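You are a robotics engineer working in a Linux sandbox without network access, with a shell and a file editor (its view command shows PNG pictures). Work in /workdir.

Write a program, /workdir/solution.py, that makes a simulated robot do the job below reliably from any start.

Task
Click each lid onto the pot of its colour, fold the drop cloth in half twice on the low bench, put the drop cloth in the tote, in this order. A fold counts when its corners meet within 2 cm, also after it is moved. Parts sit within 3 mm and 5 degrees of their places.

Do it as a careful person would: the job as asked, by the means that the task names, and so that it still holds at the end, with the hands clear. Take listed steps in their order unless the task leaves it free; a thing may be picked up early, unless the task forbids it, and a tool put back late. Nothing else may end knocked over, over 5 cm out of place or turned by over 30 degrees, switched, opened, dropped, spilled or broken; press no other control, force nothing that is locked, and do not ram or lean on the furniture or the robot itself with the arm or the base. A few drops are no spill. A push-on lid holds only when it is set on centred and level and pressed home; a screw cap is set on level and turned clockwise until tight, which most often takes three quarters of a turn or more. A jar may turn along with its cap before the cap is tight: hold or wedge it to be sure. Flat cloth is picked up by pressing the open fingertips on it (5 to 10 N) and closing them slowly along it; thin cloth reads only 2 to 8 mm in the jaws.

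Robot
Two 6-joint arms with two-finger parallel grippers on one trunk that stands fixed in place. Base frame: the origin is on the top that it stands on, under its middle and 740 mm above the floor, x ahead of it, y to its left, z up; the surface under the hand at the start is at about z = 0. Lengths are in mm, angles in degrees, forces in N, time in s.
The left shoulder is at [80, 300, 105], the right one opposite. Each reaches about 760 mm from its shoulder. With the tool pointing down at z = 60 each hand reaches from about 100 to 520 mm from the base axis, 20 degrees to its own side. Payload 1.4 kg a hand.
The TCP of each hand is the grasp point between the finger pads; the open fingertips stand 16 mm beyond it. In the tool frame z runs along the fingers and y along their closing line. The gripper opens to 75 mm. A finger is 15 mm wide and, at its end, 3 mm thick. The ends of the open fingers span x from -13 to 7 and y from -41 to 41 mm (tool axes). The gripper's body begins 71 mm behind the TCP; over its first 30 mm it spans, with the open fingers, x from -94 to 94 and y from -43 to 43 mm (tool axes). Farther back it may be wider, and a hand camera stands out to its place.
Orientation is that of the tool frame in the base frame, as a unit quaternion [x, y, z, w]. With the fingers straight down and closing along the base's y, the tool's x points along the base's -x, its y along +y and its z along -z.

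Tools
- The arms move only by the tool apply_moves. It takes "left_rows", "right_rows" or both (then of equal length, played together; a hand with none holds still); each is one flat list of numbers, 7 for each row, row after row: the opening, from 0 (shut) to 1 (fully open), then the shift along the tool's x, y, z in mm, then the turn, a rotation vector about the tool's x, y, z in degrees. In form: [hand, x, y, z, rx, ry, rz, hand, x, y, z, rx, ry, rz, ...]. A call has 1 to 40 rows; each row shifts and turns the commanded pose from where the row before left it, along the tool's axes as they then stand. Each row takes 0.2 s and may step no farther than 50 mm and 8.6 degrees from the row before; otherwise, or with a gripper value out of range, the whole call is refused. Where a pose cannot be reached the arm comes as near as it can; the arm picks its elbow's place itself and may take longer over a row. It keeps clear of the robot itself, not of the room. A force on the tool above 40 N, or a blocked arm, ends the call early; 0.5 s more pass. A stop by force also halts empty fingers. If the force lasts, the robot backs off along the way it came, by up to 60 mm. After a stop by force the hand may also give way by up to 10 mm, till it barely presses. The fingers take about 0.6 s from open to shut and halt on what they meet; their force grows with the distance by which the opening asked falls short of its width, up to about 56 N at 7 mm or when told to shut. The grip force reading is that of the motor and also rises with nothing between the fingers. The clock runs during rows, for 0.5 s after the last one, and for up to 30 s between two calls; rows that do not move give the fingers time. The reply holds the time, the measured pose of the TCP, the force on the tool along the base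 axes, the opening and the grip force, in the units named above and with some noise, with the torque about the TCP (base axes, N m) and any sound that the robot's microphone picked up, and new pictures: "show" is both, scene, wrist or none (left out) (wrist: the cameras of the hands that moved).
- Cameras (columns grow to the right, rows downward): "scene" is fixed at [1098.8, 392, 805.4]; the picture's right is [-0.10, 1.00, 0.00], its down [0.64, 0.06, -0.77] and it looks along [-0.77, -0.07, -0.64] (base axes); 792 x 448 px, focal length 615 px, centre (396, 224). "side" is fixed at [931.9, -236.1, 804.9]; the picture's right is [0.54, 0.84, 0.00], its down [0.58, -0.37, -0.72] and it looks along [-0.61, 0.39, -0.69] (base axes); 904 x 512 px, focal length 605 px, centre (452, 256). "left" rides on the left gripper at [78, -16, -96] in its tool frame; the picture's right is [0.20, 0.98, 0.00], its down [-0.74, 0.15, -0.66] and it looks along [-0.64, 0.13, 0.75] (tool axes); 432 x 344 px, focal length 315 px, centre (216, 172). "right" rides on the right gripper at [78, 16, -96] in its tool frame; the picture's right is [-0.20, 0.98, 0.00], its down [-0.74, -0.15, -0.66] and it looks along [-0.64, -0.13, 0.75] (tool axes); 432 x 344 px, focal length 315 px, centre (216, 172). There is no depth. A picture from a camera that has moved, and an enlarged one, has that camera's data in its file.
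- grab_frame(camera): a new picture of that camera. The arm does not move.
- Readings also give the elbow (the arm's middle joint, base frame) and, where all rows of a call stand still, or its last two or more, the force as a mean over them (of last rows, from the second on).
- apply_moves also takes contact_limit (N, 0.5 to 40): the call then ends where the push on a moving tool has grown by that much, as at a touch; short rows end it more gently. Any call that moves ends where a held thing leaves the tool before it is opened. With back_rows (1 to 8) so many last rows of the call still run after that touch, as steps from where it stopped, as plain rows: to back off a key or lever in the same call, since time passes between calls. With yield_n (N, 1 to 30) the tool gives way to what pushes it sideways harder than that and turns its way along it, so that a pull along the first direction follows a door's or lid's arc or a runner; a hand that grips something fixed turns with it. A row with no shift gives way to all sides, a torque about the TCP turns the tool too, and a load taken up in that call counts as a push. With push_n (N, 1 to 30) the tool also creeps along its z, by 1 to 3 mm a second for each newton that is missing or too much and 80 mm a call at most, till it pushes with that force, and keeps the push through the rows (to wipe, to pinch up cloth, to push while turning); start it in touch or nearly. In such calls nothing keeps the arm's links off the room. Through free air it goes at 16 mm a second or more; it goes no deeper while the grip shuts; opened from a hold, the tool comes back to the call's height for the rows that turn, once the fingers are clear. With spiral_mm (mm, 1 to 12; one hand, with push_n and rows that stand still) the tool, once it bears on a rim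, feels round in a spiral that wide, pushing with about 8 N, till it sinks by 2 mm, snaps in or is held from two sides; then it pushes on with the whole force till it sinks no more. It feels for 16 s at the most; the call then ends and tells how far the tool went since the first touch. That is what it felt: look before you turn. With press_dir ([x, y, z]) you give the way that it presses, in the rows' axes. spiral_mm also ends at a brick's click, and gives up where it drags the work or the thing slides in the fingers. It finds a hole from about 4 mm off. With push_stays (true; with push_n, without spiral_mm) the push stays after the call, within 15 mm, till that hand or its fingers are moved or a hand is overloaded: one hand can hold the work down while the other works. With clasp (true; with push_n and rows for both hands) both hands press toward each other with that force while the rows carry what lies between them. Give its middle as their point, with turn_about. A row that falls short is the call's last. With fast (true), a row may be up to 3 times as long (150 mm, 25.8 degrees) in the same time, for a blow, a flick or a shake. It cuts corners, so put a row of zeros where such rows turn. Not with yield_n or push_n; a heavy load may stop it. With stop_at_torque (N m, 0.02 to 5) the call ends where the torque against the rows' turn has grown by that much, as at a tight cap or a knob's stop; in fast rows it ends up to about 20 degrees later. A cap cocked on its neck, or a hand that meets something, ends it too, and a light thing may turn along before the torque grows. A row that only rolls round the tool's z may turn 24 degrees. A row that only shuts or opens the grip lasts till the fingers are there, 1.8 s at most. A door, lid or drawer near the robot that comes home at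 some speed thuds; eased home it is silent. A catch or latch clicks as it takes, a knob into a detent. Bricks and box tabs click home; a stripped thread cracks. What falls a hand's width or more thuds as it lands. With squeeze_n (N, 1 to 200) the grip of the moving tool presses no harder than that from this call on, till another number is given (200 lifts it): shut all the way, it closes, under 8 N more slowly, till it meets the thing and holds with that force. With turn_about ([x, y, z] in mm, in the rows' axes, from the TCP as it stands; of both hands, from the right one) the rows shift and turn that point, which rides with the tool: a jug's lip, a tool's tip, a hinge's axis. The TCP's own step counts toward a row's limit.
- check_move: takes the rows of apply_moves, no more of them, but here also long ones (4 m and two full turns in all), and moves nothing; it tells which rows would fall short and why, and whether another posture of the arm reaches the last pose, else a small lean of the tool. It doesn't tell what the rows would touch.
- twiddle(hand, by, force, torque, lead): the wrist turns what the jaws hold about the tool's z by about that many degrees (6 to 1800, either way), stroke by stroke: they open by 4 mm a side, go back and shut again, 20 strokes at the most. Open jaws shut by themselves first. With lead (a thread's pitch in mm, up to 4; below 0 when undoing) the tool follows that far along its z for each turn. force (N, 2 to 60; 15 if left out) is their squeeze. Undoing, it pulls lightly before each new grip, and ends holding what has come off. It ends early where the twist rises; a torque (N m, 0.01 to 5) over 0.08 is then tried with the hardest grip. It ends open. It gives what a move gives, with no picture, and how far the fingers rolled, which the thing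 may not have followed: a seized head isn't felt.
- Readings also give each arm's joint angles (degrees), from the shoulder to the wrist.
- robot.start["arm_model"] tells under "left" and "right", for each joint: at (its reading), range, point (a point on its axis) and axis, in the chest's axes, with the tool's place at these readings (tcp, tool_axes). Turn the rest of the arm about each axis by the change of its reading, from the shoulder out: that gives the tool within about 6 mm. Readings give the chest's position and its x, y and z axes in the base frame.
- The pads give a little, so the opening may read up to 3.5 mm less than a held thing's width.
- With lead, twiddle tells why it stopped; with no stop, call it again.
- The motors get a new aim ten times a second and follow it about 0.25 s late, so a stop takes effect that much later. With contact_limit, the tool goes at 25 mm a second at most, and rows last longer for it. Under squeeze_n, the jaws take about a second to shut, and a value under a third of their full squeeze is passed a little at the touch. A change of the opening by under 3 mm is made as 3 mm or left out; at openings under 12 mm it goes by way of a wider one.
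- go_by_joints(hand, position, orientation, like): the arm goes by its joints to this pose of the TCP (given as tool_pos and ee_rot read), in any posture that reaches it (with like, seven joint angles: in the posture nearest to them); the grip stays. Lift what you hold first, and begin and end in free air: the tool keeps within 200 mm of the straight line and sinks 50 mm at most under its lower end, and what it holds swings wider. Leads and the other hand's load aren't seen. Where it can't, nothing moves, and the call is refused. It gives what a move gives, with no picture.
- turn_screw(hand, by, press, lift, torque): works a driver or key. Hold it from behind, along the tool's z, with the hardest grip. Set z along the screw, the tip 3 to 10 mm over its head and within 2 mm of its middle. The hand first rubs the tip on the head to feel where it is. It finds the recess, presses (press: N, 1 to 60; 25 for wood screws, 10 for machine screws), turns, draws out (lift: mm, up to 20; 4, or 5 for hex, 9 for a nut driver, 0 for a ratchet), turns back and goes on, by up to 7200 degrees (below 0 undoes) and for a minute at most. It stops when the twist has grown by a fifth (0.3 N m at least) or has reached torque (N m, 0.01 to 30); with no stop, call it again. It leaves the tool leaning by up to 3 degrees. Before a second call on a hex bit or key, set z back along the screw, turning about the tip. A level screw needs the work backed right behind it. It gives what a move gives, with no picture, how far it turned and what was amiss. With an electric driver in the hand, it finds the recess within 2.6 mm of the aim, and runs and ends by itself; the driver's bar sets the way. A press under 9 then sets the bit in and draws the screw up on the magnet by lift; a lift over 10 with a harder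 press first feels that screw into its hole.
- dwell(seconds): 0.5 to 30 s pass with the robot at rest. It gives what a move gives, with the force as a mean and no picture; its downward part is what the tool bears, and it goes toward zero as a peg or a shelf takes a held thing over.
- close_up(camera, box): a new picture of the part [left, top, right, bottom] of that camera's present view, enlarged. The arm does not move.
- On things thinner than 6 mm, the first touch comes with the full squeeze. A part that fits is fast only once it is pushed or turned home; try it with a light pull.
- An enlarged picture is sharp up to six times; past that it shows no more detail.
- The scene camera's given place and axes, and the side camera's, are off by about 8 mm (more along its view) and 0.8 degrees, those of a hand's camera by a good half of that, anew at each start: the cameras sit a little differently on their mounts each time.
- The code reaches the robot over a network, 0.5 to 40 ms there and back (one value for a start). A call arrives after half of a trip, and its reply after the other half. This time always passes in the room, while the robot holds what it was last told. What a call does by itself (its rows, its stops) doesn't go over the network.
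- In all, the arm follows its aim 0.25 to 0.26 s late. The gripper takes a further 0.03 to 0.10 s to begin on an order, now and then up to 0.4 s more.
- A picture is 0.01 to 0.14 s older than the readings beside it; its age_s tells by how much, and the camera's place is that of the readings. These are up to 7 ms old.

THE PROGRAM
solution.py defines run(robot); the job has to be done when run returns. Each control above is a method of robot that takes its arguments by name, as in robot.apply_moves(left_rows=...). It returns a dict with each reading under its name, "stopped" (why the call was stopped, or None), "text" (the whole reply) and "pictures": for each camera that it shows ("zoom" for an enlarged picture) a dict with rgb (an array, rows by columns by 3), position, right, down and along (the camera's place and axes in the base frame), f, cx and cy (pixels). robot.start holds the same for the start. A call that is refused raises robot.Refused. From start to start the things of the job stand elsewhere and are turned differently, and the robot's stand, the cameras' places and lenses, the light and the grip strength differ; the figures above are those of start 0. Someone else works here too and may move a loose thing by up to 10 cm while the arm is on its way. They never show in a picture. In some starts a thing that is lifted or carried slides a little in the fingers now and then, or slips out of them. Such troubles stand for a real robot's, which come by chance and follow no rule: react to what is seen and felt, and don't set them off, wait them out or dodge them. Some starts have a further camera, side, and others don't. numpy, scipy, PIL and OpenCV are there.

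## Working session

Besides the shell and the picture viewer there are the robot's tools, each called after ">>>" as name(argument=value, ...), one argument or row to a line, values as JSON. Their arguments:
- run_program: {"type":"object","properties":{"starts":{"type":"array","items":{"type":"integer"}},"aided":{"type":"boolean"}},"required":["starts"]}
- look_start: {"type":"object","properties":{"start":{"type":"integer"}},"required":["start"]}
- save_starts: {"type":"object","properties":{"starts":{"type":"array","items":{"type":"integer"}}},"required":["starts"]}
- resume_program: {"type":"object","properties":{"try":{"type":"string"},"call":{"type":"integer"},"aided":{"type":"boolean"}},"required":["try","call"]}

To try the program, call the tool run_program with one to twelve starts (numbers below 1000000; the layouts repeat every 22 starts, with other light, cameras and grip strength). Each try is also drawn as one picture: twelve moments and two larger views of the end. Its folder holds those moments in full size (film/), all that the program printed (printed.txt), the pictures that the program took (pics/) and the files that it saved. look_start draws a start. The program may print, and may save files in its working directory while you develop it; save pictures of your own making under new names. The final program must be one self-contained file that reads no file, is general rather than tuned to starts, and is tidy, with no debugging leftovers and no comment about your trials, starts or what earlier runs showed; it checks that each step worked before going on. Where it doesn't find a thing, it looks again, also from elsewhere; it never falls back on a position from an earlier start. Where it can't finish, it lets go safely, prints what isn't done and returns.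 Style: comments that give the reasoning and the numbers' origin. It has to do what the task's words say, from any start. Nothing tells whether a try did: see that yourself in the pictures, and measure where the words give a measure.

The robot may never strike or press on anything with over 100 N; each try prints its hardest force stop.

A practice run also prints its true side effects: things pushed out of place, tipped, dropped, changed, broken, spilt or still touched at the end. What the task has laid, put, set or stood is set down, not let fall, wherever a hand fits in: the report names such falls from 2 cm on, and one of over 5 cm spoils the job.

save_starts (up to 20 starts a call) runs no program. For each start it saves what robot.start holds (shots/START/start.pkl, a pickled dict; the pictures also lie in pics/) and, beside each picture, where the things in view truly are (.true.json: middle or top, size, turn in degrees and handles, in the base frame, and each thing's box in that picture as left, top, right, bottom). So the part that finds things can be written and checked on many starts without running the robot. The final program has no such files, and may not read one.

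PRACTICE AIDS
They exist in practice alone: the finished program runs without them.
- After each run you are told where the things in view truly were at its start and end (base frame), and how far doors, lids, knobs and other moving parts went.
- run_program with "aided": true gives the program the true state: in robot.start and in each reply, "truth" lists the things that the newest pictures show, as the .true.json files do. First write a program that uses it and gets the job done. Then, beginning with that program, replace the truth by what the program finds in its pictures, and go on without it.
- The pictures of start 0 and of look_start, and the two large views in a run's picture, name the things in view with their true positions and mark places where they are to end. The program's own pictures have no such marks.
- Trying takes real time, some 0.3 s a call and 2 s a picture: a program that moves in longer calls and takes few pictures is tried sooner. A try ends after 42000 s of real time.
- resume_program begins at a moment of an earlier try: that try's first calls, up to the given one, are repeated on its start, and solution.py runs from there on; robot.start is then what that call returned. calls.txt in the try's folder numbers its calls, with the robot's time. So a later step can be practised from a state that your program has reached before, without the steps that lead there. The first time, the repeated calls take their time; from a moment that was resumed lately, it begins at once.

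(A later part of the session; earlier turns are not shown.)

```bash
cd /workdir && ls && wc -l src/*.py && cat src/h_spread.py
```

```text
bak
build.py
dev
exp
mk.sh
pics
runs
shots
solution.py
src
start0
sub.py
truth.py
view
   312 src/a_core.py
   271 src/b_motion.py
   382 src/c_sight.py
   383 src/d_survey.py
   248 src/e_lids.py
   200 src/f_hands.py
   199 src/g_chart.py
   467 src/h_spread.py
   231 src/i_fold.py
  2693 total


# ----------------------------------------------------------------------------
# Spreading the crumpled cloth: getting the two corners of a short edge in hand
# ----------------------------------------------------------------------------

LONG, SHORT = 480.0, 330.0  # the cloth's sides
DIAGONAL = np.hypot(LONG, SHORT)
# A hanging corner tucks itself under unless it is dragged from its first touch: the hands go
# 1.6 times as far ahead as they sink. These are the ends of their way: ahead of where the corner
# comes to lie, and up from where it just touches the bench.
FLAP_WAY = ((-100, 32), (125, -108))
GENTLY = (3, 6)  # easing out over a whole swing of the cloth leaves it hanging still
ALOFT = 540.0  # held this high, a long edge hangs clear of the pots
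ANY_WAY = {"spread": 45, "both_ways": True}  # how a hand may face where that doesn't matter


class Hold:
    """How a hand has pinched a corner, relative to the corner's bisector. A pinch cannot turn
    over, so only one of the corner's edges can run to the other hand without a twist. The hold
    is fit if that one is known to be the short edge."""

    def __init__(self, arm, corner):
        self.neat, self.fit = corner.flat, False
        self.inset = (arm.tip - corner.place) @ turn(2, corner.inward) * [1, 1, 0]
        self.yaw = wrap(yaw_of(arm.pose[1]) - corner.inward)
        self.setbacks = 0


class Frames:
    """Places on the bench with a way ahead; across runs from the far arm's side to the near
    arm's. Indexing picks some of them."""

    def __init__(self, origin, yaw, side):
        self.origin, self.yaw, self.side = origin, yaw, side

    def __getitem__(self, index):
        return Frames(self.origin[index], self.yaw[index], self.side)

    def __call__(self, ahead, across=0.0, up=0.0):
        ahead, across, up = (np.asarray(length)[..., None] for length in (ahead, across, up))
        return (self.origin + ahead * along(self.yaw)
                + across * self.side * along(self.yaw + np.pi / 2) + up * UP)


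def cheapest(frames, *stages):
    """The frame with the least sum of three costs. Each stage thins out the field for the
    next, dearer one."""
    total = np.zeros(len(frames.yaw))
    for stage, most in zip(stages, (None, 1000, 1)):
        total = total + stage(frames)
        best = np.argsort(total)[:np.isfinite(total).sum()][:most]
        if not len(best):
            raise Trouble("the arms find no room for the cloth")
        frames, total = frames[best], total[best]
    note('frame', frames.origin[0], frames.yaw[0] / DEG, 'cost', total[0])
    return frames[0]


def outermost(places, way):
    """The tip of a patch of cloth in this direction, taken as a corner."""
    tip = places[(places @ way).argmax()]
    near = places[norm(places - tip) < 35]
    return Corner(tip, heading(unit(near.mean(0) - tip) - 0.4 * way))


class Spreader(Hands):
    # The cloth is worked on between board and tote. The arm next to that place is called the
    # near one; the far one only just gets there.
    @cached_property
    def middle(self):
        if not self.tote:
            raise Trouble("the tote is not in sight")
        return at_height((self.board + self.tote.place) / 2, 0)

    @cached_property
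    def near(self):
        return min(self.arms, key=lambda arm: norm(arm.base - self.middle))

    @property
    def far(self):
        return self.other(self.near)

    def frames(self, yaws):
        x, y, yaw = grid(np.arange(130, 620, 20.0), self.middle[1] + np.arange(-400, 401, 20),
                         yaws * DEG)
        return Frames(np.c_[x, y, 0 * x], yaw, self.near.side)

    def chart(self, shot, centre, half=150, step=1.25):
        keep(self, shot)
        return Chart(shot, at_height(centre, 0), half, self.room, step)

    def drapes(self, height):
        return [Layer(height)] + [Drape(arm.tip) for arm in self.arms if arm.hold]

    # -- taking hold and letting go -------------------------------------------

    def approach(self, arm, corner, inset, **options):
        """Brings the open fingers over a corner. Gives their attitude and the close view."""
        opening = 2 * inset + 17
        place = corner.place + inset * along(corner.inward)
        tool = self.plan_touch(arm, place, corner.inward, opening=opening, **options)
        self.set_jaws({arm: opening}, 2)
        self.among(self.drapes(35), lambda: self.travel(arm, arm.for_tip(place + 42 * UP, tool)))
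        return tool, self.chart(self.hand_shot(arm), corner.place, 80, 0.75)

    def pinch(self, arm, corner, tool, inset):
        """Scoops a corner up: the fingertips stand on the bench to both sides of it."""
        note('pinch', arm.name, corner, 'yaw', yaw_of(tool) / DEG, 'lean', np.arccos(-tool[2, 2]) / DEG)
        place = corner.place + inset * along(corner.inward)
        if self.room_for_fingers(place, tool, arm.opening) > 8 and self.squeeze_on(arm, place, tool):
            arm.hold = Hold(arm, corner)
        else:
            self.let_go([arm])
        return arm.hold is not None

    def take_end(self, arm, end, **options):
        """Pinches an end of the cloth, whatever its shape; after a miss, farther in."""
        for inset in (20, 45):
            tool, chart = self.approach(arm, end, 20, **options)
            seen = self.find_end(chart, end.place, end.inward, 30)
            if seen and (seen.flat or not end.flat):
                end = seen
            if inset > 20:
                end = Corner(end.place + (inset - 20) * along(end.inward), end.inward)
            if self.pinch(arm, end, tool, 20):
                return
        raise Trouble("the fingers missed the cloth")

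    def try_corner(self, arm, corner, inset, layered, **options):
        """Pinches a corner if it looks right from close by too. Gives it, or None."""
        try:
            tool, chart = self.approach(arm, corner, inset, **options)
        except Trouble as trouble:
            note('no approach', corner, trouble)
            return None
        corners = chart.corners(corner.place, 30, corner.inward, 32 * DEG)
        note('close', corners)
        for close in corners[:1]:
            if close.flat or close.square and (corner.flat or layered):
                close.hems = np.maximum(close.hems, corner.hems)
                if self.pinch(arm, close, tool, inset):
                    return close
        return None

    def take_corner(self, arm, places, wanted=None, insist=False, inset=20, layered=False, **options):
        """Looks at these places in turn, and pinches the first flat corner that is wanted, or
        else, unless it insists, another. Where layers cover each other's stitches, a square
        outline has to do."""
        def candidates():
            others = []
            for place in places:
                self.set_jaws({arm: JAW})
                shot = self.look_at(arm, place, heading(place - arm.base), self.drapes(70), 300)
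                corners = self.chart(shot, place, 180).corners(place, 160, 0, np.pi) if shot else []
                note('corners', arm.name, place, corners)
                for corner in corners:
                    if corner.likely or layered and corner.square:
                        if not wanted or wanted(corner):
                            yield corner
                        elif not insist:
                            others.append(corner)
            yield from sorted(others, key=lambda corner: not corner.flat)

        tried = []
        for corner in candidates():
            if all(norm(corner.place - place) > 25 for place in tried):
                tried.append(corner.place)
                taken = self.try_corner(arm, corner, inset, layered, **(options or ANY_WAY))
                if taken:
                    return taken
        return None

    def let_go(self, arms):
        self.set_jaws({arm: 45 for arm in arms})
        for arm in arms:
            arm.hold, arm.dropped = None, arm.tip
        self.carry({arm: [arm.tip + 15 * UP, at_height(arm.tip, max(arm.tip[2] + 20, 110))]
                    for arm in arms}, speed=120)

    def put_down(self, arm):
        """Lowers what this hand holds onto free bench, and lets go."""
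        other = self.other(arm)
        if not other.hold:
            self.among(self.drapes(100), lambda: self.park(at_height(arm.tip, 0)[None], [other]))
        places = self.frames(np.zeros(1)).origin
        cost = (norm(places - at_height(arm.tip, 0)) / 40
                + shortfall(self.room(places), 60 + arm.tip[2] / 4, 20) / 8)
        for up in (50, min(arm.tip[2], 450)):
            cost += self.strain_aloft(arm, places + up * UP)
        if other.hold:
            cost += shortfall(norm((places - other.tip)[:, :2]), 280, 0) / 10
        for _ in range(3):
            place = places[cost.argmin()]
            cost += 20 * (norm(places - place) < 80)
            if arm.opening < 0.4 or arm.tip[2] < 70 and self.room(arm.tip) > 0:
                break
            with suppress(Trouble):
                self.carry({arm: [at_height(place, arm.tip[2]), place + 50 * UP]})
        with suppress(Trouble):
            self.let_go([arm])

    def regroup(self):
        """After a setback the better hold, if it is a true corner, gets one more attempt."""
        for arm in self.arms:
            if arm.opening < 0.4:
                arm.hold = None
        holders = [arm for arm in (self.near, self.far) if arm.hold]
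        for arm in sorted(holders, key=lambda arm: (arm.hold.fit, arm.hold.neat)):
            arm.hold.setbacks += 1
            if self.other(arm).hold or not arm.hold.neat or arm.hold.setbacks > 2:
                self.put_down(arm)

    # -- the cloth as it lies ---------------------------------------------------

    def find_cloth(self):
        """The places on the bench that the cloth covers."""
        field = square_round(self.middle, 300, 60, 0)
        self.among([Layer(100)], lambda: self.park(field[self.room(field) > 0]))
        shots = self.fixed_shots(box_corners(self.middle + 30 * UP, [300, 400, 30]))
        places = cloth_places([self.chart(shot, self.middle, 440, 3) for shot in shots])
        centre = places.mean(0) if len(places) > 200 else self.middle
        radial = heading(centre - self.near.base)
        self.set_jaws({self.near: JAW})
        shots += [self.look_at(self.near, centre, radial + off * DEG, [Layer(100)], 460)
                  for off in (-60, 60)]
        return cloth_places([self.chart(shot, centre, 340, 2.5) for shot in shots if shot])

    def take_any_end(self):
        """The near hand takes a flat corner, or else a thin end that sticks out: that is
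        likely a single layer close to a corner."""
        arm, places = self.near, self.find_cloth()
        if len(places) < 400:
            raise Trouble("the cloth is not in sight")
        centre, options = places.mean(0), []
        for way in RING[::2]:
            end = outermost(places, way)
            place = end.place + 20 * along(end.inward)
            # Behind the heap an end may be only its top; the end last held has led nowhere.
            cost = ((norm(places - end.place) < 70).sum() / 40 - norm(end.place - centre) / 20
                    + 3 * way @ unit(centre - arm.base) + shortfall(self.room(place), 40, 15)
                    + shortfall(norm(end.place - arm.dropped), 130, 0) / 3
                    + self.strain_at_bench(arm, place, end.inward, opening=60, **ANY_WAY)[0][0] / 4)
            options.append((cost, end))
        ends = []
        for cost, end in sorted(options, key=lambda option: option[0]):
            if cost < np.inf and all(norm(end.place - other.place) > 110 for other in ends):
                ends.append(end)
        if self.take_corner(arm, [end.place for end in ends[:4]]):
            return
        for end in ends[:3]:
            with suppress(Trouble):
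                return self.take_end(arm, self.look_for_end(arm, end, 40) or end, **ANY_WAY)
        raise Trouble("no end of the cloth is to be had")

    def find_end(self, chart, near, inward, reach):
        """The cloth's end that points against this heading: a flat corner, or just its tip."""
        places = cloth_places([chart])
        places = places[norm(places - near) < reach + 35]
        if len(places) * chart.step ** 2 < 300:
            return None
        tip = outermost(places, -along(inward))
        flat = [c for c in chart.corners(tip.place, 100, inward, 96 * DEG) if c.flat]
        return min(flat, key=lambda corner: norm(corner.place - tip.place), default=tip)

    def look_for_end(self, arm, expected, reach):
        """Follows the cloth's end with the camera, till it is in the middle of the view."""
        self.set_jaws({arm: JAW})
        end, place = None, expected.place
        for _ in range(3):
            shot = self.look_at(arm, place, expected.inward, self.drapes(60), 300)
            end = shot and self.find_end(self.chart(shot, place, 190), place, expected.inward, reach)
            if not end or norm(end.place - place) < 50 or norm(end.place - expected.place) > 150:
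                break
            place = end.place
        return end

    # -- the tail: the lowest point of hanging cloth is at or near a corner -----

    def plan_tail(self, holder, taker, length):
        def lying(f):
            return sum(shortfall(self.room(f(ahead)), 80, least) for ahead, least
                       in ((-60, 10), (0, 45), (150, -20))) / 10

        def holding(f):
            return (self.strain_aloft(holder, f(-70, 0, length + 20))
                    + self.strain_aloft(holder, f(240, 0, length - 190))
                    + np.abs(wrap(f.yaw - heading(f(0) - taker.base))) / (15 * DEG)
                    + shortfall(-norm(f(0) - at_height(taker.base, 0)), -480, -580) / 10)

        def taking(f):
            return sum(self.strain_at_bench(taker, f(ahead), f.yaw)[0] for ahead in (-30, 60)) / 2

        return cheapest(self.frames(np.arange(-90, 91, 15)), lying, holding, taking)

    def take_tail(self, holder):
        """Hangs the cloth from one hand and drags its tail onto the bench for the other. Gives
        about how much cloth is between them."""
        taker = self.other(holder)
        length = DIAGONAL - 40 if holder.hold.neat else 480 if holder.opening < 3.3 else 380
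        for _ in range(3):
            frame = self.plan_tail(holder, taker, length)
            self.among(self.drapes(100), lambda: self.park(frame(0)[None], [taker]))
            self.carry({holder: [holder.tip + 50 * UP, frame(-70, 0, min(length + 100, 570))]}, speed=220)
            self.shake(np.cross(UP, unit(at_height(holder.tip - holder.base, 0))))
            self.carry({holder: [frame(-70, 0, length + 20)]}, rest=8)
            self.carry({holder: [frame(90, 0, length - 75), frame(240, 0, length - 190)]}, speed=130)
            end = self.look_for_end(taker, Corner(frame(0), frame.yaw), 150)
            # A tail that has not touched the bench shows beyond the hand, or not at all.
            ahead = (end.place - frame(0)) @ along(frame.yaw) if end else 170
            length = np.clip(length - min(ahead, 170), 280, DIAGONAL)
            note('tail', frame(0), end, 'ahead', ahead, 'length', length)
            if ahead < 110:
                with suppress(Trouble):
                    self.take_end(taker, end, **ANY_WAY)
                    return length
        raise Trouble("the cloth's tail is not to be had")

    # -- two hands ------------------------------------------------------------

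    def stretch(self, least):
        """Takes the hands apart in the air till the cloth holds them back, and shakes it out.
        Gives their distance."""
        far, near = self.far, self.near
        # Between the arms, and ahead enough for both to be at ease.
        frame = Frames(np.array([380, near.side * (250 - least) / 3, ALOFT]), 0.0, near.side)
        goals = {far: frame(0), near: frame(0, least)}
        self.carry({arm: [arm.tip + 45 * UP * (arm.tip[2] < 400), goal] for arm, goal in goals.items()},
                   {arm: tool_axes(heading(goal - arm.base)) for arm, goal in goals.items()},
                   speed=200, rest=1)
        self.shake(along(0.0))
        span = norm(near.tip - far.tip)
        while span < DIAGONAL:
            self.carry({near: [near.tip + frame(0, 24) - frame(0)]}, speed=90, rest=1)
            gain, span = norm(near.tip - far.tip) - span, norm(near.tip - far.tip)
            if gain < 13:
                break
        self.carry({near: [near.tip + frame(0, -50) - frame(0)]})
        self.shake(along(0.0))
        return span

    def shake(self, way):
        """Swings the cloth to and fro near its own pace of about once a second. That throws
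        off a flap that hangs over the held edge."""
        beats, aims = np.array([1, 0, -1, 0] * 3 + [0] * 4), {}
        for arm in (arm for arm in self.arms if arm.hold):
            strokes = {0: np.zeros(6)}
            for beat in (1, -1):
                q = arm.q
                for reach in np.arange(1, 6) * 22:
                    farther = posture(arm, arm.tip + beat * reach * way, arm.pose[1], q)
                    if np.abs(farther - arm.q).max() > 28 * DEG or not self.is_free(arm, farther)[0]:
                        break
                    q = farther
                strokes[beat] = q - arm.q
            aims[arm] = [arm.aim + strokes[beat] for beat in beats]
            note('shake', arm.name, [int(norm(arm.forward(arm.q + strokes[b])[0] - arm.pose[0])) for b in (1, -1)])
        self.send(aims, fast=True)
        if any(arm.opening < 0.4 for arm in aims):
            raise Trouble("the cloth has slipped out")

    def plan_flap(self, taker, holds, inward):
        """The origin is where the corner comes to lie; inward is its bisector in the frame."""
        def lying(f):
            clear = sum(shortfall(self.room(f(*at)), wanted, least) for at, wanted, least in (
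                ((-90, 0), 40, 5), ((0, 0), 90, 45), ((80, -70), 40, -10), ((80, 70), 40, -10)))
            # Where it hangs at first, the cloth has to keep off the trunk and the arms' feet.
            line = np.linspace(*(across for across, _ in holds.values()), 3)
            return (clear + sum(shortfall(f(FLAP_WAY[0][0], at)[:, 0], 190, 110) for at in line)) / 8

        def holding(f):
            return sum(self.strain_aloft(arm, f(ahead, across, max(up + rise, 50)))
                       for arm, (across, up) in holds.items() for ahead, rise in FLAP_WAY
                       ) + shortfall(-norm(f(0) - at_height(taker.base, 0)), -460, -580) / 12

        def taking(f):
            return sum(self.strain_at_bench(taker, f(*at), f.yaw + f.side * inward)[0]
                       for at in ((-30, 0), (45, 40), (45, -40))) / 3

        return cheapest(self.frames(np.arange(-40, 41, 10)), lying, holding, taking)

    def way_to_rest(self, arm, frame, across):
        """Lays the hand's end of the cloth down beyond the flap, if need be on pots or tote."""
        ahead, share, up = grid(np.arange(120, 301, 20), [1, 0.85, 0.7, 0.55], [50, 105, 140])
        places = frame(ahead, share * across, up)
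        cost = (self.strain_aloft(arm, places) + up / 30 + 10 * (1 - share)
                + np.abs(ahead - 110 - 0.5 * arm.tip[2]) / 25
                + np.where(up < 100, shortfall(self.room(places), 60, 30) / 8, 0))
        place = places[cost.argmin()]
        return [at_height(place, max(place[2], min(arm.tip[2], 105))), place]

    def regrip(self, taker, holds, inward, wanted):
        """Drags a hanging corner onto the bench, where it lies flat; one hand lets go and takes
        it. holds: how far across and up from that corner each hand is."""
        frame = self.plan_flap(taker, holds, inward)
        (back, high), (ahead, low) = FLAP_WAY
        above = np.clip(ALOFT - max(up for _, up in holds.values()), high, high + 50)
        self.carry({arm: [frame(back, across, up + above)] for arm, (across, up) in holds.items()},
                   speed=200, rest=2, ease=GENTLY)
        see(self, 'hang')
        self.carry({arm: [frame(back + 1, across, up + high), frame(ahead, across, max(up + low, 50))]
                    for arm, (across, up) in holds.items()}, speed=170)
        self.carry({arm: self.way_to_rest(arm, frame, across) for arm, (across, _) in holds.items()
                    if arm is taker or arm.tip[2] > 230})
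        see(self, 'flaps')
        self.let_go([taker])
        toward = np.sign(holds[taker][0] - holds[self.other(taker)][0])
        places = [frame(10), frame(80, -70 * toward), frame(30, 110 * toward), frame(60, 210 * toward)]
        corner = self.take_corner(taker, places, lambda corner: wanted(corner, frame),
                                  inset=18, spread=30)
        if not corner:
            raise Trouble("no corner of the cloth lies flat")
        note('landed', (corner.place - frame(0)) @ turn(2, frame.yaw), wanted(corner, frame))
        return wanted(corner, frame)

    def take_flap(self, taker, span, edge):
        """One hand takes the corner that a short edge joins to the other hand's. That edge hangs
        at right angles to a held long edge, else at the angle that the span leaves it. Raising
        the taker lifts the other corners off the bench, and brings the far hand nearer."""
        keeper, way = self.other(taker), 1 if taker is self.near else -1
        if edge and span < LONG + 10:
            angle, tilt, length = 90 * DEG, 20 * DEG, SHORT - 11
        else:
            angle = np.arccos(np.clip(SHORT / (span + 30), SHORT / DIAGONAL, 0.77))
            tilt, length = (8 if taker is self.near else 20) * DEG, SHORT - 25  # a round ridge
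        holds = {keeper: length * np.array([-way * np.cos(angle - tilt), np.sin(angle - tilt)])}
        holds[taker] = holds[keeper] + max(span - 25, 230) * np.array([way * np.cos(tilt), np.sin(tilt)])
        self.regrip(taker, holds, way * (angle - tilt - 45 * DEG), lambda corner, frame: (
            norm(corner.place - taker.dropped) > 110 and norm(corner.place - keeper.tip) < SHORT + 25))

    def take_lower_corner(self, taker, span):
        """A fit hand changes to the corner at the end of its long edge. Laid down, that one shows
        its other face, so the new hold is fit as well, and diagonal to the other hand's."""
        way = 1 if taker is self.far else -1
        holds = {taker: (0, LONG - 11), self.other(taker): (way * max(span - 15, 230), LONG - 11)}
        meant = self.regrip(taker, holds, way * 45 * DEG,
                            lambda corner, frame: norm(corner.place - frame(20)) < 130)
        taker.hold.fit = meant

    def take_short_edge(self):
        """From the cloth as it lies or is held to its hanging untwisted by a short edge. A hand
        that takes a short edge's other end is fit by that; the hand that waits is not changed."""
        far, near = self.far, self.near
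        if not (far.hold or near.hold):
            self.take_any_end()
            see(self, 'end')
        least, fresh = 250, None
        if not (far.hold and near.hold):
            least = np.clip(self.take_tail(near if near.hold else far) - 130, 230, 450)
            see(self, 'tail %d' % least)
        for _ in range(7):
            span = self.stretch(least)
            short = span < SHORT + 50
            if short and fresh:
                fresh.hold.fit = True
            see(self, 'span %d' % span)
            fit = [arm for arm in (near, far) if arm.hold.fit]
            if short and len(fit) == 2:
                return
            if short and fit:
                self.take_lower_corner(fit[0], span)
                fresh = None
            else:
                edge, fresh = fresh is not None, far if near.hold.fit else near
                self.take_flap(fresh, span, edge)
            least = np.clip(norm(near.tip - far.tip) - 50, 250, 420)
        raise Trouble("the cloth does not open out")
```

```bash
cd /workdir && cat src/i_fold.py && cat exp/_x.py exp/util.py
```

```text
# ----------------------------------------------------------------------------
# Folding: the cloth hangs by one edge, its lower half is dragged onto the bench,
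# and the hands come back over it to the lower edge.
# ----------------------------------------------------------------------------

HALF_LONG = LONG / 2 - 4  # the bend takes up a little
NARROW = {"least_lean": 28}  # hands on a narrow edge have to lean away from each other


class Folder(Spreader):
    # A frame's origin is the far hand's corner of the open edge; the fold lies ahead.

    def inward(self, arm, frame):
        """The bisector of the open edge's corner on this arm's side."""
        return frame.yaw + (1 if arm is self.far else -1) * frame.side * np.pi / 4

    def frame_of(self, ends):
        """The frame whose open edge runs between these two places."""
        far, near, side = at_height(ends[self.far], 0), ends[self.near], self.near.side
        return Frames(far, heading(near - far) - side * np.pi / 2, side)

    def plan_fold(self, width, length, next_pinches, **options):
        """next_pinches: (arm, ahead, across, bisector, options) of what follows the fold."""
        ends = {self.far: 0, self.near: width}

        def lying(f):
            return sum(shortfall(self.room(f(ahead, across)), 50, 5)
                       for ahead in (-10, length / 4, length / 2 + 30) for across in (0, width)) / 8

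        def holding(f):
            return sum(self.strain_aloft(arm, f(ahead, across, up)) for arm, across in ends.items()
                       for ahead, up in ((-50, length), (0.61 * length, 0.43 * length)))

        def taking(f):
            cost = sum(self.strain_at_bench(arm, f(ahead, across), self.inward(arm, f) + arm.hold.yaw, **options)[0]
                       for arm, across in ends.items() for ahead in (0, 40)) / 2
            for arm, ahead, across, inward, how in next_pinches:
                cost += sum(self.strain_at_bench(arm, f(ahead + slide, across),
                                                 f.yaw + f.side * inward * DEG, **how)[0]
                            for slide in (0, 50)) / 3
            return cost

        return cheapest(self.frames(np.arange(-50, 51, 10)), lying, holding, taking)

    def carry_edge(self, frame, width, span, stops, **options):
        """Takes the held edge through these places (ahead, up)."""
        ways = {arm: [frame(ahead, (width + side * span) / 2, up) for ahead, up in stops]
                for arm, side in ((self.far, -1), (self.near, 1))}
        self.carry(ways, **options)

    def lay_lower_half(self, frame, width, span, hang, wishes=None):
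        """Gives the frame in which the fixed cameras then see the lower edge, which slides."""
        self.carry_edge(frame, width, span, [(-50, hang + 18)], wishes=wishes, speed=180, rest=3,
                        ease=GENTLY)
        see(self, 'hang')
        self.carry_edge(frame, width, span, [(80, hang - 62), (0.62 * hang, 0.44 * hang)], speed=160)
        ends = {self.far: frame(0, 0), self.near: frame(0, width)}
        offs = {arm: [] for arm in ends}
        for shot in self.fixed_shots(np.vstack([square_round(frame(30, across), 120, 240, 0)
                                                for across in (0, width)])):
            for arm, end in ends.items():
                place = end + 30 * along(frame.yaw)
                corners = self.chart(shot, place, 150).corners(place, 100, self.inward(arm, frame), 24 * DEG)
                note('edge', arm.name, end, corners)
                offs[arm] += [c.place - end for c in corners if c.flat or c.square][:1]
        known = offs[self.far] + offs[self.near] or [np.zeros(3)]
        return self.frame_of({arm: end + np.mean(offs[arm] or known, 0) for arm, end in ends.items()})

    def take_edge(self, corners, **options):
        """Each hand takes the corner (place, bisector) that is meant for it. Gives them as seen."""
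        taken = {}
        for arm, (place, inward) in corners.items():
            taken[arm] = self.take_corner(
                arm, [place, place + 50 * along(inward)],
                lambda c: norm(c.place - place) < 110 and abs(wrap(c.inward - inward)) < 40 * DEG,
                insist=True, spread=30, **options)
        if not all(taken.values()):
            raise Trouble("the cloth's edge does not lie flat")
        return taken

    def find_lower_corners(self, frame, width, span, layered):
        """The hands creep back over the lower edge till their cameras have its corners."""
        found = {}
        for ahead in (45, 22, 0, -22):
            self.carry_edge(frame, width, span, [(ahead, 45)], speed=80)
            for arm, across in ((self.far, 0), (self.near, width)):
                chart = self.chart(self.hand_shot(arm), frame(ahead - 10, across), 90, 0.75)
                corners = chart.corners(frame(0, across), 65, self.inward(arm, frame), 24 * DEG)
                note('lower', arm.name, frame(0, across), corners)
                corners = [c for c in corners if c.flat or c.square and layered]
                if corners:
                    found[arm] = min(corners, key=lambda c: c.place @ along(c.inward))
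            if len(found) == 2 and ahead < 30:
                break
        return found

    def fold(self, frame, width, length, layered=False):
        """Folds the held edge onto the lower one. Gives the corners where they meet."""
        options = NARROW if layered else {}
        span = width - sum(arm.hold.inset[0] for arm in self.arms) * np.sqrt(0.5)
        hang = length - 11
        wishes = {arm: self.plan_touch(arm, frame(25, across), self.inward(arm, frame) + arm.hold.yaw,
                                       alone=True, **options)
                  for arm, across in ((self.far, 10), (self.near, width - 10))}
        for attempt in range(2):
            if attempt:
                self.carry_edge(frame, width, span - 25, [(90, hang + 60)], wishes=wishes, speed=180)
                self.shake(along(frame.yaw))
            laid = self.lay_lower_half(frame, width, span, hang, wishes)
            see(self, 'half')
            self.carry_edge(laid, width, span, [(0.5 * hang, 0.47 * hang), (0.32 * hang, 0.37 * hang),
                                                (0.18 * hang, 0.23 * hang)], speed=130)
            lower = self.find_lower_corners(laid, width, span, layered)
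            if len(lower) == 2:
                break
        else:
            # A hold that is twisted after all folds its side of the cloth over.
            for arm in self.arms:
                arm.hold.fit &= arm in lower
            return None
        tips = {arm: c.place + turn(2, c.inward) @ arm.hold.inset + 4 * UP for arm, c in lower.items()}
        self.carry({arm: [tip + 16 * UP, tip + 5 * UP] for arm, tip in tips.items()}, speed=50, rest=1)
        for arm, tip in tips.items():
            self.settle(arm, tip, 2, 3)
            note('placed', arm.name, arm.tip - tip, 'yaw off', wrap(yaw_of(arm.pose[1]) - lower[arm].inward - arm.hold.yaw) / DEG)
        see(self, 'placed')
        self.let_go(self.arms)
        see(self, 'folded')
        for arm, corner in lower.items():
            note('gap', arm.name, self.gap_at(arm, corner))
        return lower

    def gap_at(self, arm, corner):
        """How far from this lower corner the top one lies; None if it does not show."""
        self.set_jaws({arm: JAW})
        for _ in range(2):
            shot = self.look_at(arm, corner.place + 15 * along(corner.inward), corner.inward, self.drapes(50), 220)
            if shot:
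                top = self.chart(shot, corner.place, 100, 0.75).top_corner(corner)
                note('top at', top, 'lower', corner.place)
                return None if top is None else norm(top - corner.place)
            self.among(self.drapes(50), lambda: self.park(corner.place[None], [self.other(arm)]))
        return None

    def fold_once(self):
        far, near = self.far, self.near
        for _ in range(3):
            self.take_short_edge()
            save(self, 'short')
            frame = self.plan_fold(SHORT, LONG, [(near, 0, 0, 45, NARROW), (far, HALF_LONG, 0, 135, NARROW)])
            lower = self.fold(frame, SHORT, LONG)
            if lower:
                save(self, 'once')
                return lower
        raise Trouble("the cloth's lower edge does not lie flat")

    def fold_again(self, lower):
        far, near = self.far, self.near
        frame = self.frame_of({arm: corner.place for arm, corner in lower.items()})
        self.among(self.drapes(50), lambda: self.park(frame(0)[None], [near]))
        taken = self.take_edge({far: (frame(HALF_LONG), frame.yaw + frame.side * 135 * DEG),
                                near: (frame(0), frame.yaw + frame.side * 45 * DEG)},
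                               layered=True, **NARROW)
        for arm in self.arms:
            arm.hold.neat = False  # two layers are of no use for a fresh start
        width = norm(taken[far].place - taken[near].place)
        see(self, 'side %d' % width)
        frame = self.plan_fold(width, SHORT, [(self.stower, 0, width, -45, ANY_WAY)], **NARROW)
        self.carry({arm: [arm.tip + 60 * UP] for arm in self.arms})
        lower = self.fold(frame, width, SHORT, layered=True)
        if not lower:
            raise Trouble("the folded cloth does not lie flat")
        save(self, 'twice')
        return lower[near]

    # -- into the tote --------------------------------------------------------

    @property
    def stower(self):
        return min(self.arms, key=lambda arm: norm(arm.base - self.tote.place))

    def plan_stow(self, arm):
        """The frame of the folded cloth in the tote and the hand's attitude at its corners."""
        best = np.inf, None, None
        for flip, skew, ahead, across in itertools.product((-90, 90), (0, -6, 6), (0, -12, 12), (0, -12, 12)):
            frame = Frames(self.tote.place * [1, 1, 0], heading(self.tote.axes[:, 0]) + (flip + skew) * DEG, self.near.side)
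            frame.origin = frame(ahead - SHORT / 4, across - HALF_LONG / 2, Tote.FLOOR)
            inward = self.inward(self.near, frame)
            tip = frame(0, HALF_LONG, 8) + turn(2, inward) @ arm.hold.inset
            off, lean, swing = grid(np.arange(-30, 31, 10), np.arange(-20, 41, 10), np.arange(-30, 31, 10))
            tools = tool_axes(inward + arm.hold.yaw + off * DEG, lean * DEG, swing * DEG)
            q = arm.for_tip(tip, tools)
            cost = (np.abs(off) / 5 + np.abs(lean - 8) / 8 + np.abs(swing) / 5 + np.hypot(ahead, across) / 5 + abs(skew) / 2
                    + shortfall(arm.room_in_joints(q) / DEG, 16, 9)
                    + shortfall(self.clearance(arm, q, 40, touch=30, ignore=[self.tote]), 20, 4) / 3)
            centres, radii = arm.bulk(np.nan_to_num(q), 40)
            cost += shortfall((self.tote.distance(centres + 12 * UP * (radii < 6)[:, None]) - radii).min(-1), 14, 5)
            if cost.min() < best[0]:
                best = cost.min(), frame, tools[cost.argmin()]
        if best[1] is None:
            raise Trouble("the tote stands out of reach")
        note('stow', best[0], best[1].origin, best[1].yaw / DEG)
        return best[1:]

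    def stow(self, corner):
        """One hand pinches the four corners together, so that they cannot part, and drags the
        cloth into the tote from one end to the other."""
        arm = self.stower
        self.among(self.drapes(50), lambda: self.park(corner.place[None], [self.other(arm)]))
        if not self.take_corner(arm, [corner.place], lambda c: norm(c.place - corner.place) < 40,
                                insist=True, inset=22, layered=True):
            raise Trouble("the folded cloth's corners are not to be had")
        arm.hold.neat = False
        frame, tool = self.plan_stow(arm)
        tip = frame(0, HALF_LONG, 8) + turn(2, self.inward(self.near, frame)) @ arm.hold.inset
        tail = frame(SHORT / 2, 0)
        hang, way = norm(tail - tip), unit(at_height(tip - tail, 0))
        high = hang + Tote.HEIGHT + 30
        self.carry({arm: [arm.tip + 0.3 * hang * along(corner.inward) + 0.5 * hang * UP,
                          at_height(arm.tip + 0.5 * hang * along(corner.inward), high)]})
        see(self, 'lifted')
        self.carry({arm: [at_height(tail + 20 * way, high)]}, {arm: tool}, speed=180, rest=6)
        see(self, 'over')
        self.carry({arm: [tail + 20 * way + hang * UP, tail + hang * (0.45 * way + 0.62 * UP),
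                          tail + hang * (0.85 * way + 0.25 * UP), tip + 6 * UP]}, speed=100, rest=1)
        self.settle(arm, tip, 3, 2)
        see(self, 'in')
        self.let_go([arm])
        see(self, 'stowed')
def V(*a): return np.array(a,float)
def truth_corners(m): return np.array([t for t in m.robot.truth if t['name']=='drop cloth'][0]['own_corners'])
def see(m,text):
    if not m.robot.truth: return note('##',text,'t=%.0f'%m.reply['clock'])
    t=[]
    for s in m.fixed_shots():
        keep(m,s,text);t=[t for t in m.robot.truth if t['name']=='drop cloth'] or t
    if not t: note('##',text,'not in view');return
    c=np.array(t[0]['own_corners'])
    note('##',text,'t=%.0f'%m.reply['clock'],c.astype(int).tolist(),'sides',norm(c-np.roll(c,-1,0)).astype(int),[(a.name[0],int(norm(c-a.tip).argmin()),int(norm(c-a.tip).min()),a.opening,'F' if a.hold.fit else 'N' if a.hold.neat else 'r') for a in m.arms if a.hold])
def main(robot):
    m=Folder(robot);m.survey();save(m)
    for k in range(6):
        try:
            m.stow(m.fold_again(m.fold_once()));break
        except Trouble as t:
            note('TROUBLE',t);see(m,'trouble')
            if m.reply['clock']>750 or os.path.exists('once.pkl'): break
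            m.regroup()
def V(*a): return np.array(a,float)
def truth_corners(m): return np.array([t for t in m.robot.truth if t['name']=='drop cloth'][0]['own_corners'])
def see(m,text):
    if not m.robot.truth: return note('##',text,'t=%.0f'%m.reply['clock'])
    t=[]
    for s in m.fixed_shots():
        keep(m,s,text);t=[t for t in m.robot.truth if t['name']=='drop cloth'] or t
    if not t: note('##',text,'not in view');return
    c=np.array(t[0]['own_corners'])
    note('##',text,'t=%.0f'%m.reply['clock'],c.astype(int).tolist(),'sides',norm(c-np.roll(c,-1,0)).astype(int),[(a.name[0],int(norm(c-a.tip).argmin()),int(norm(c-a.tip).min()),a.opening,'F' if a.hold.fit else 'N' if a.hold.neat else 'r') for a in m.arms if a.hold])
```

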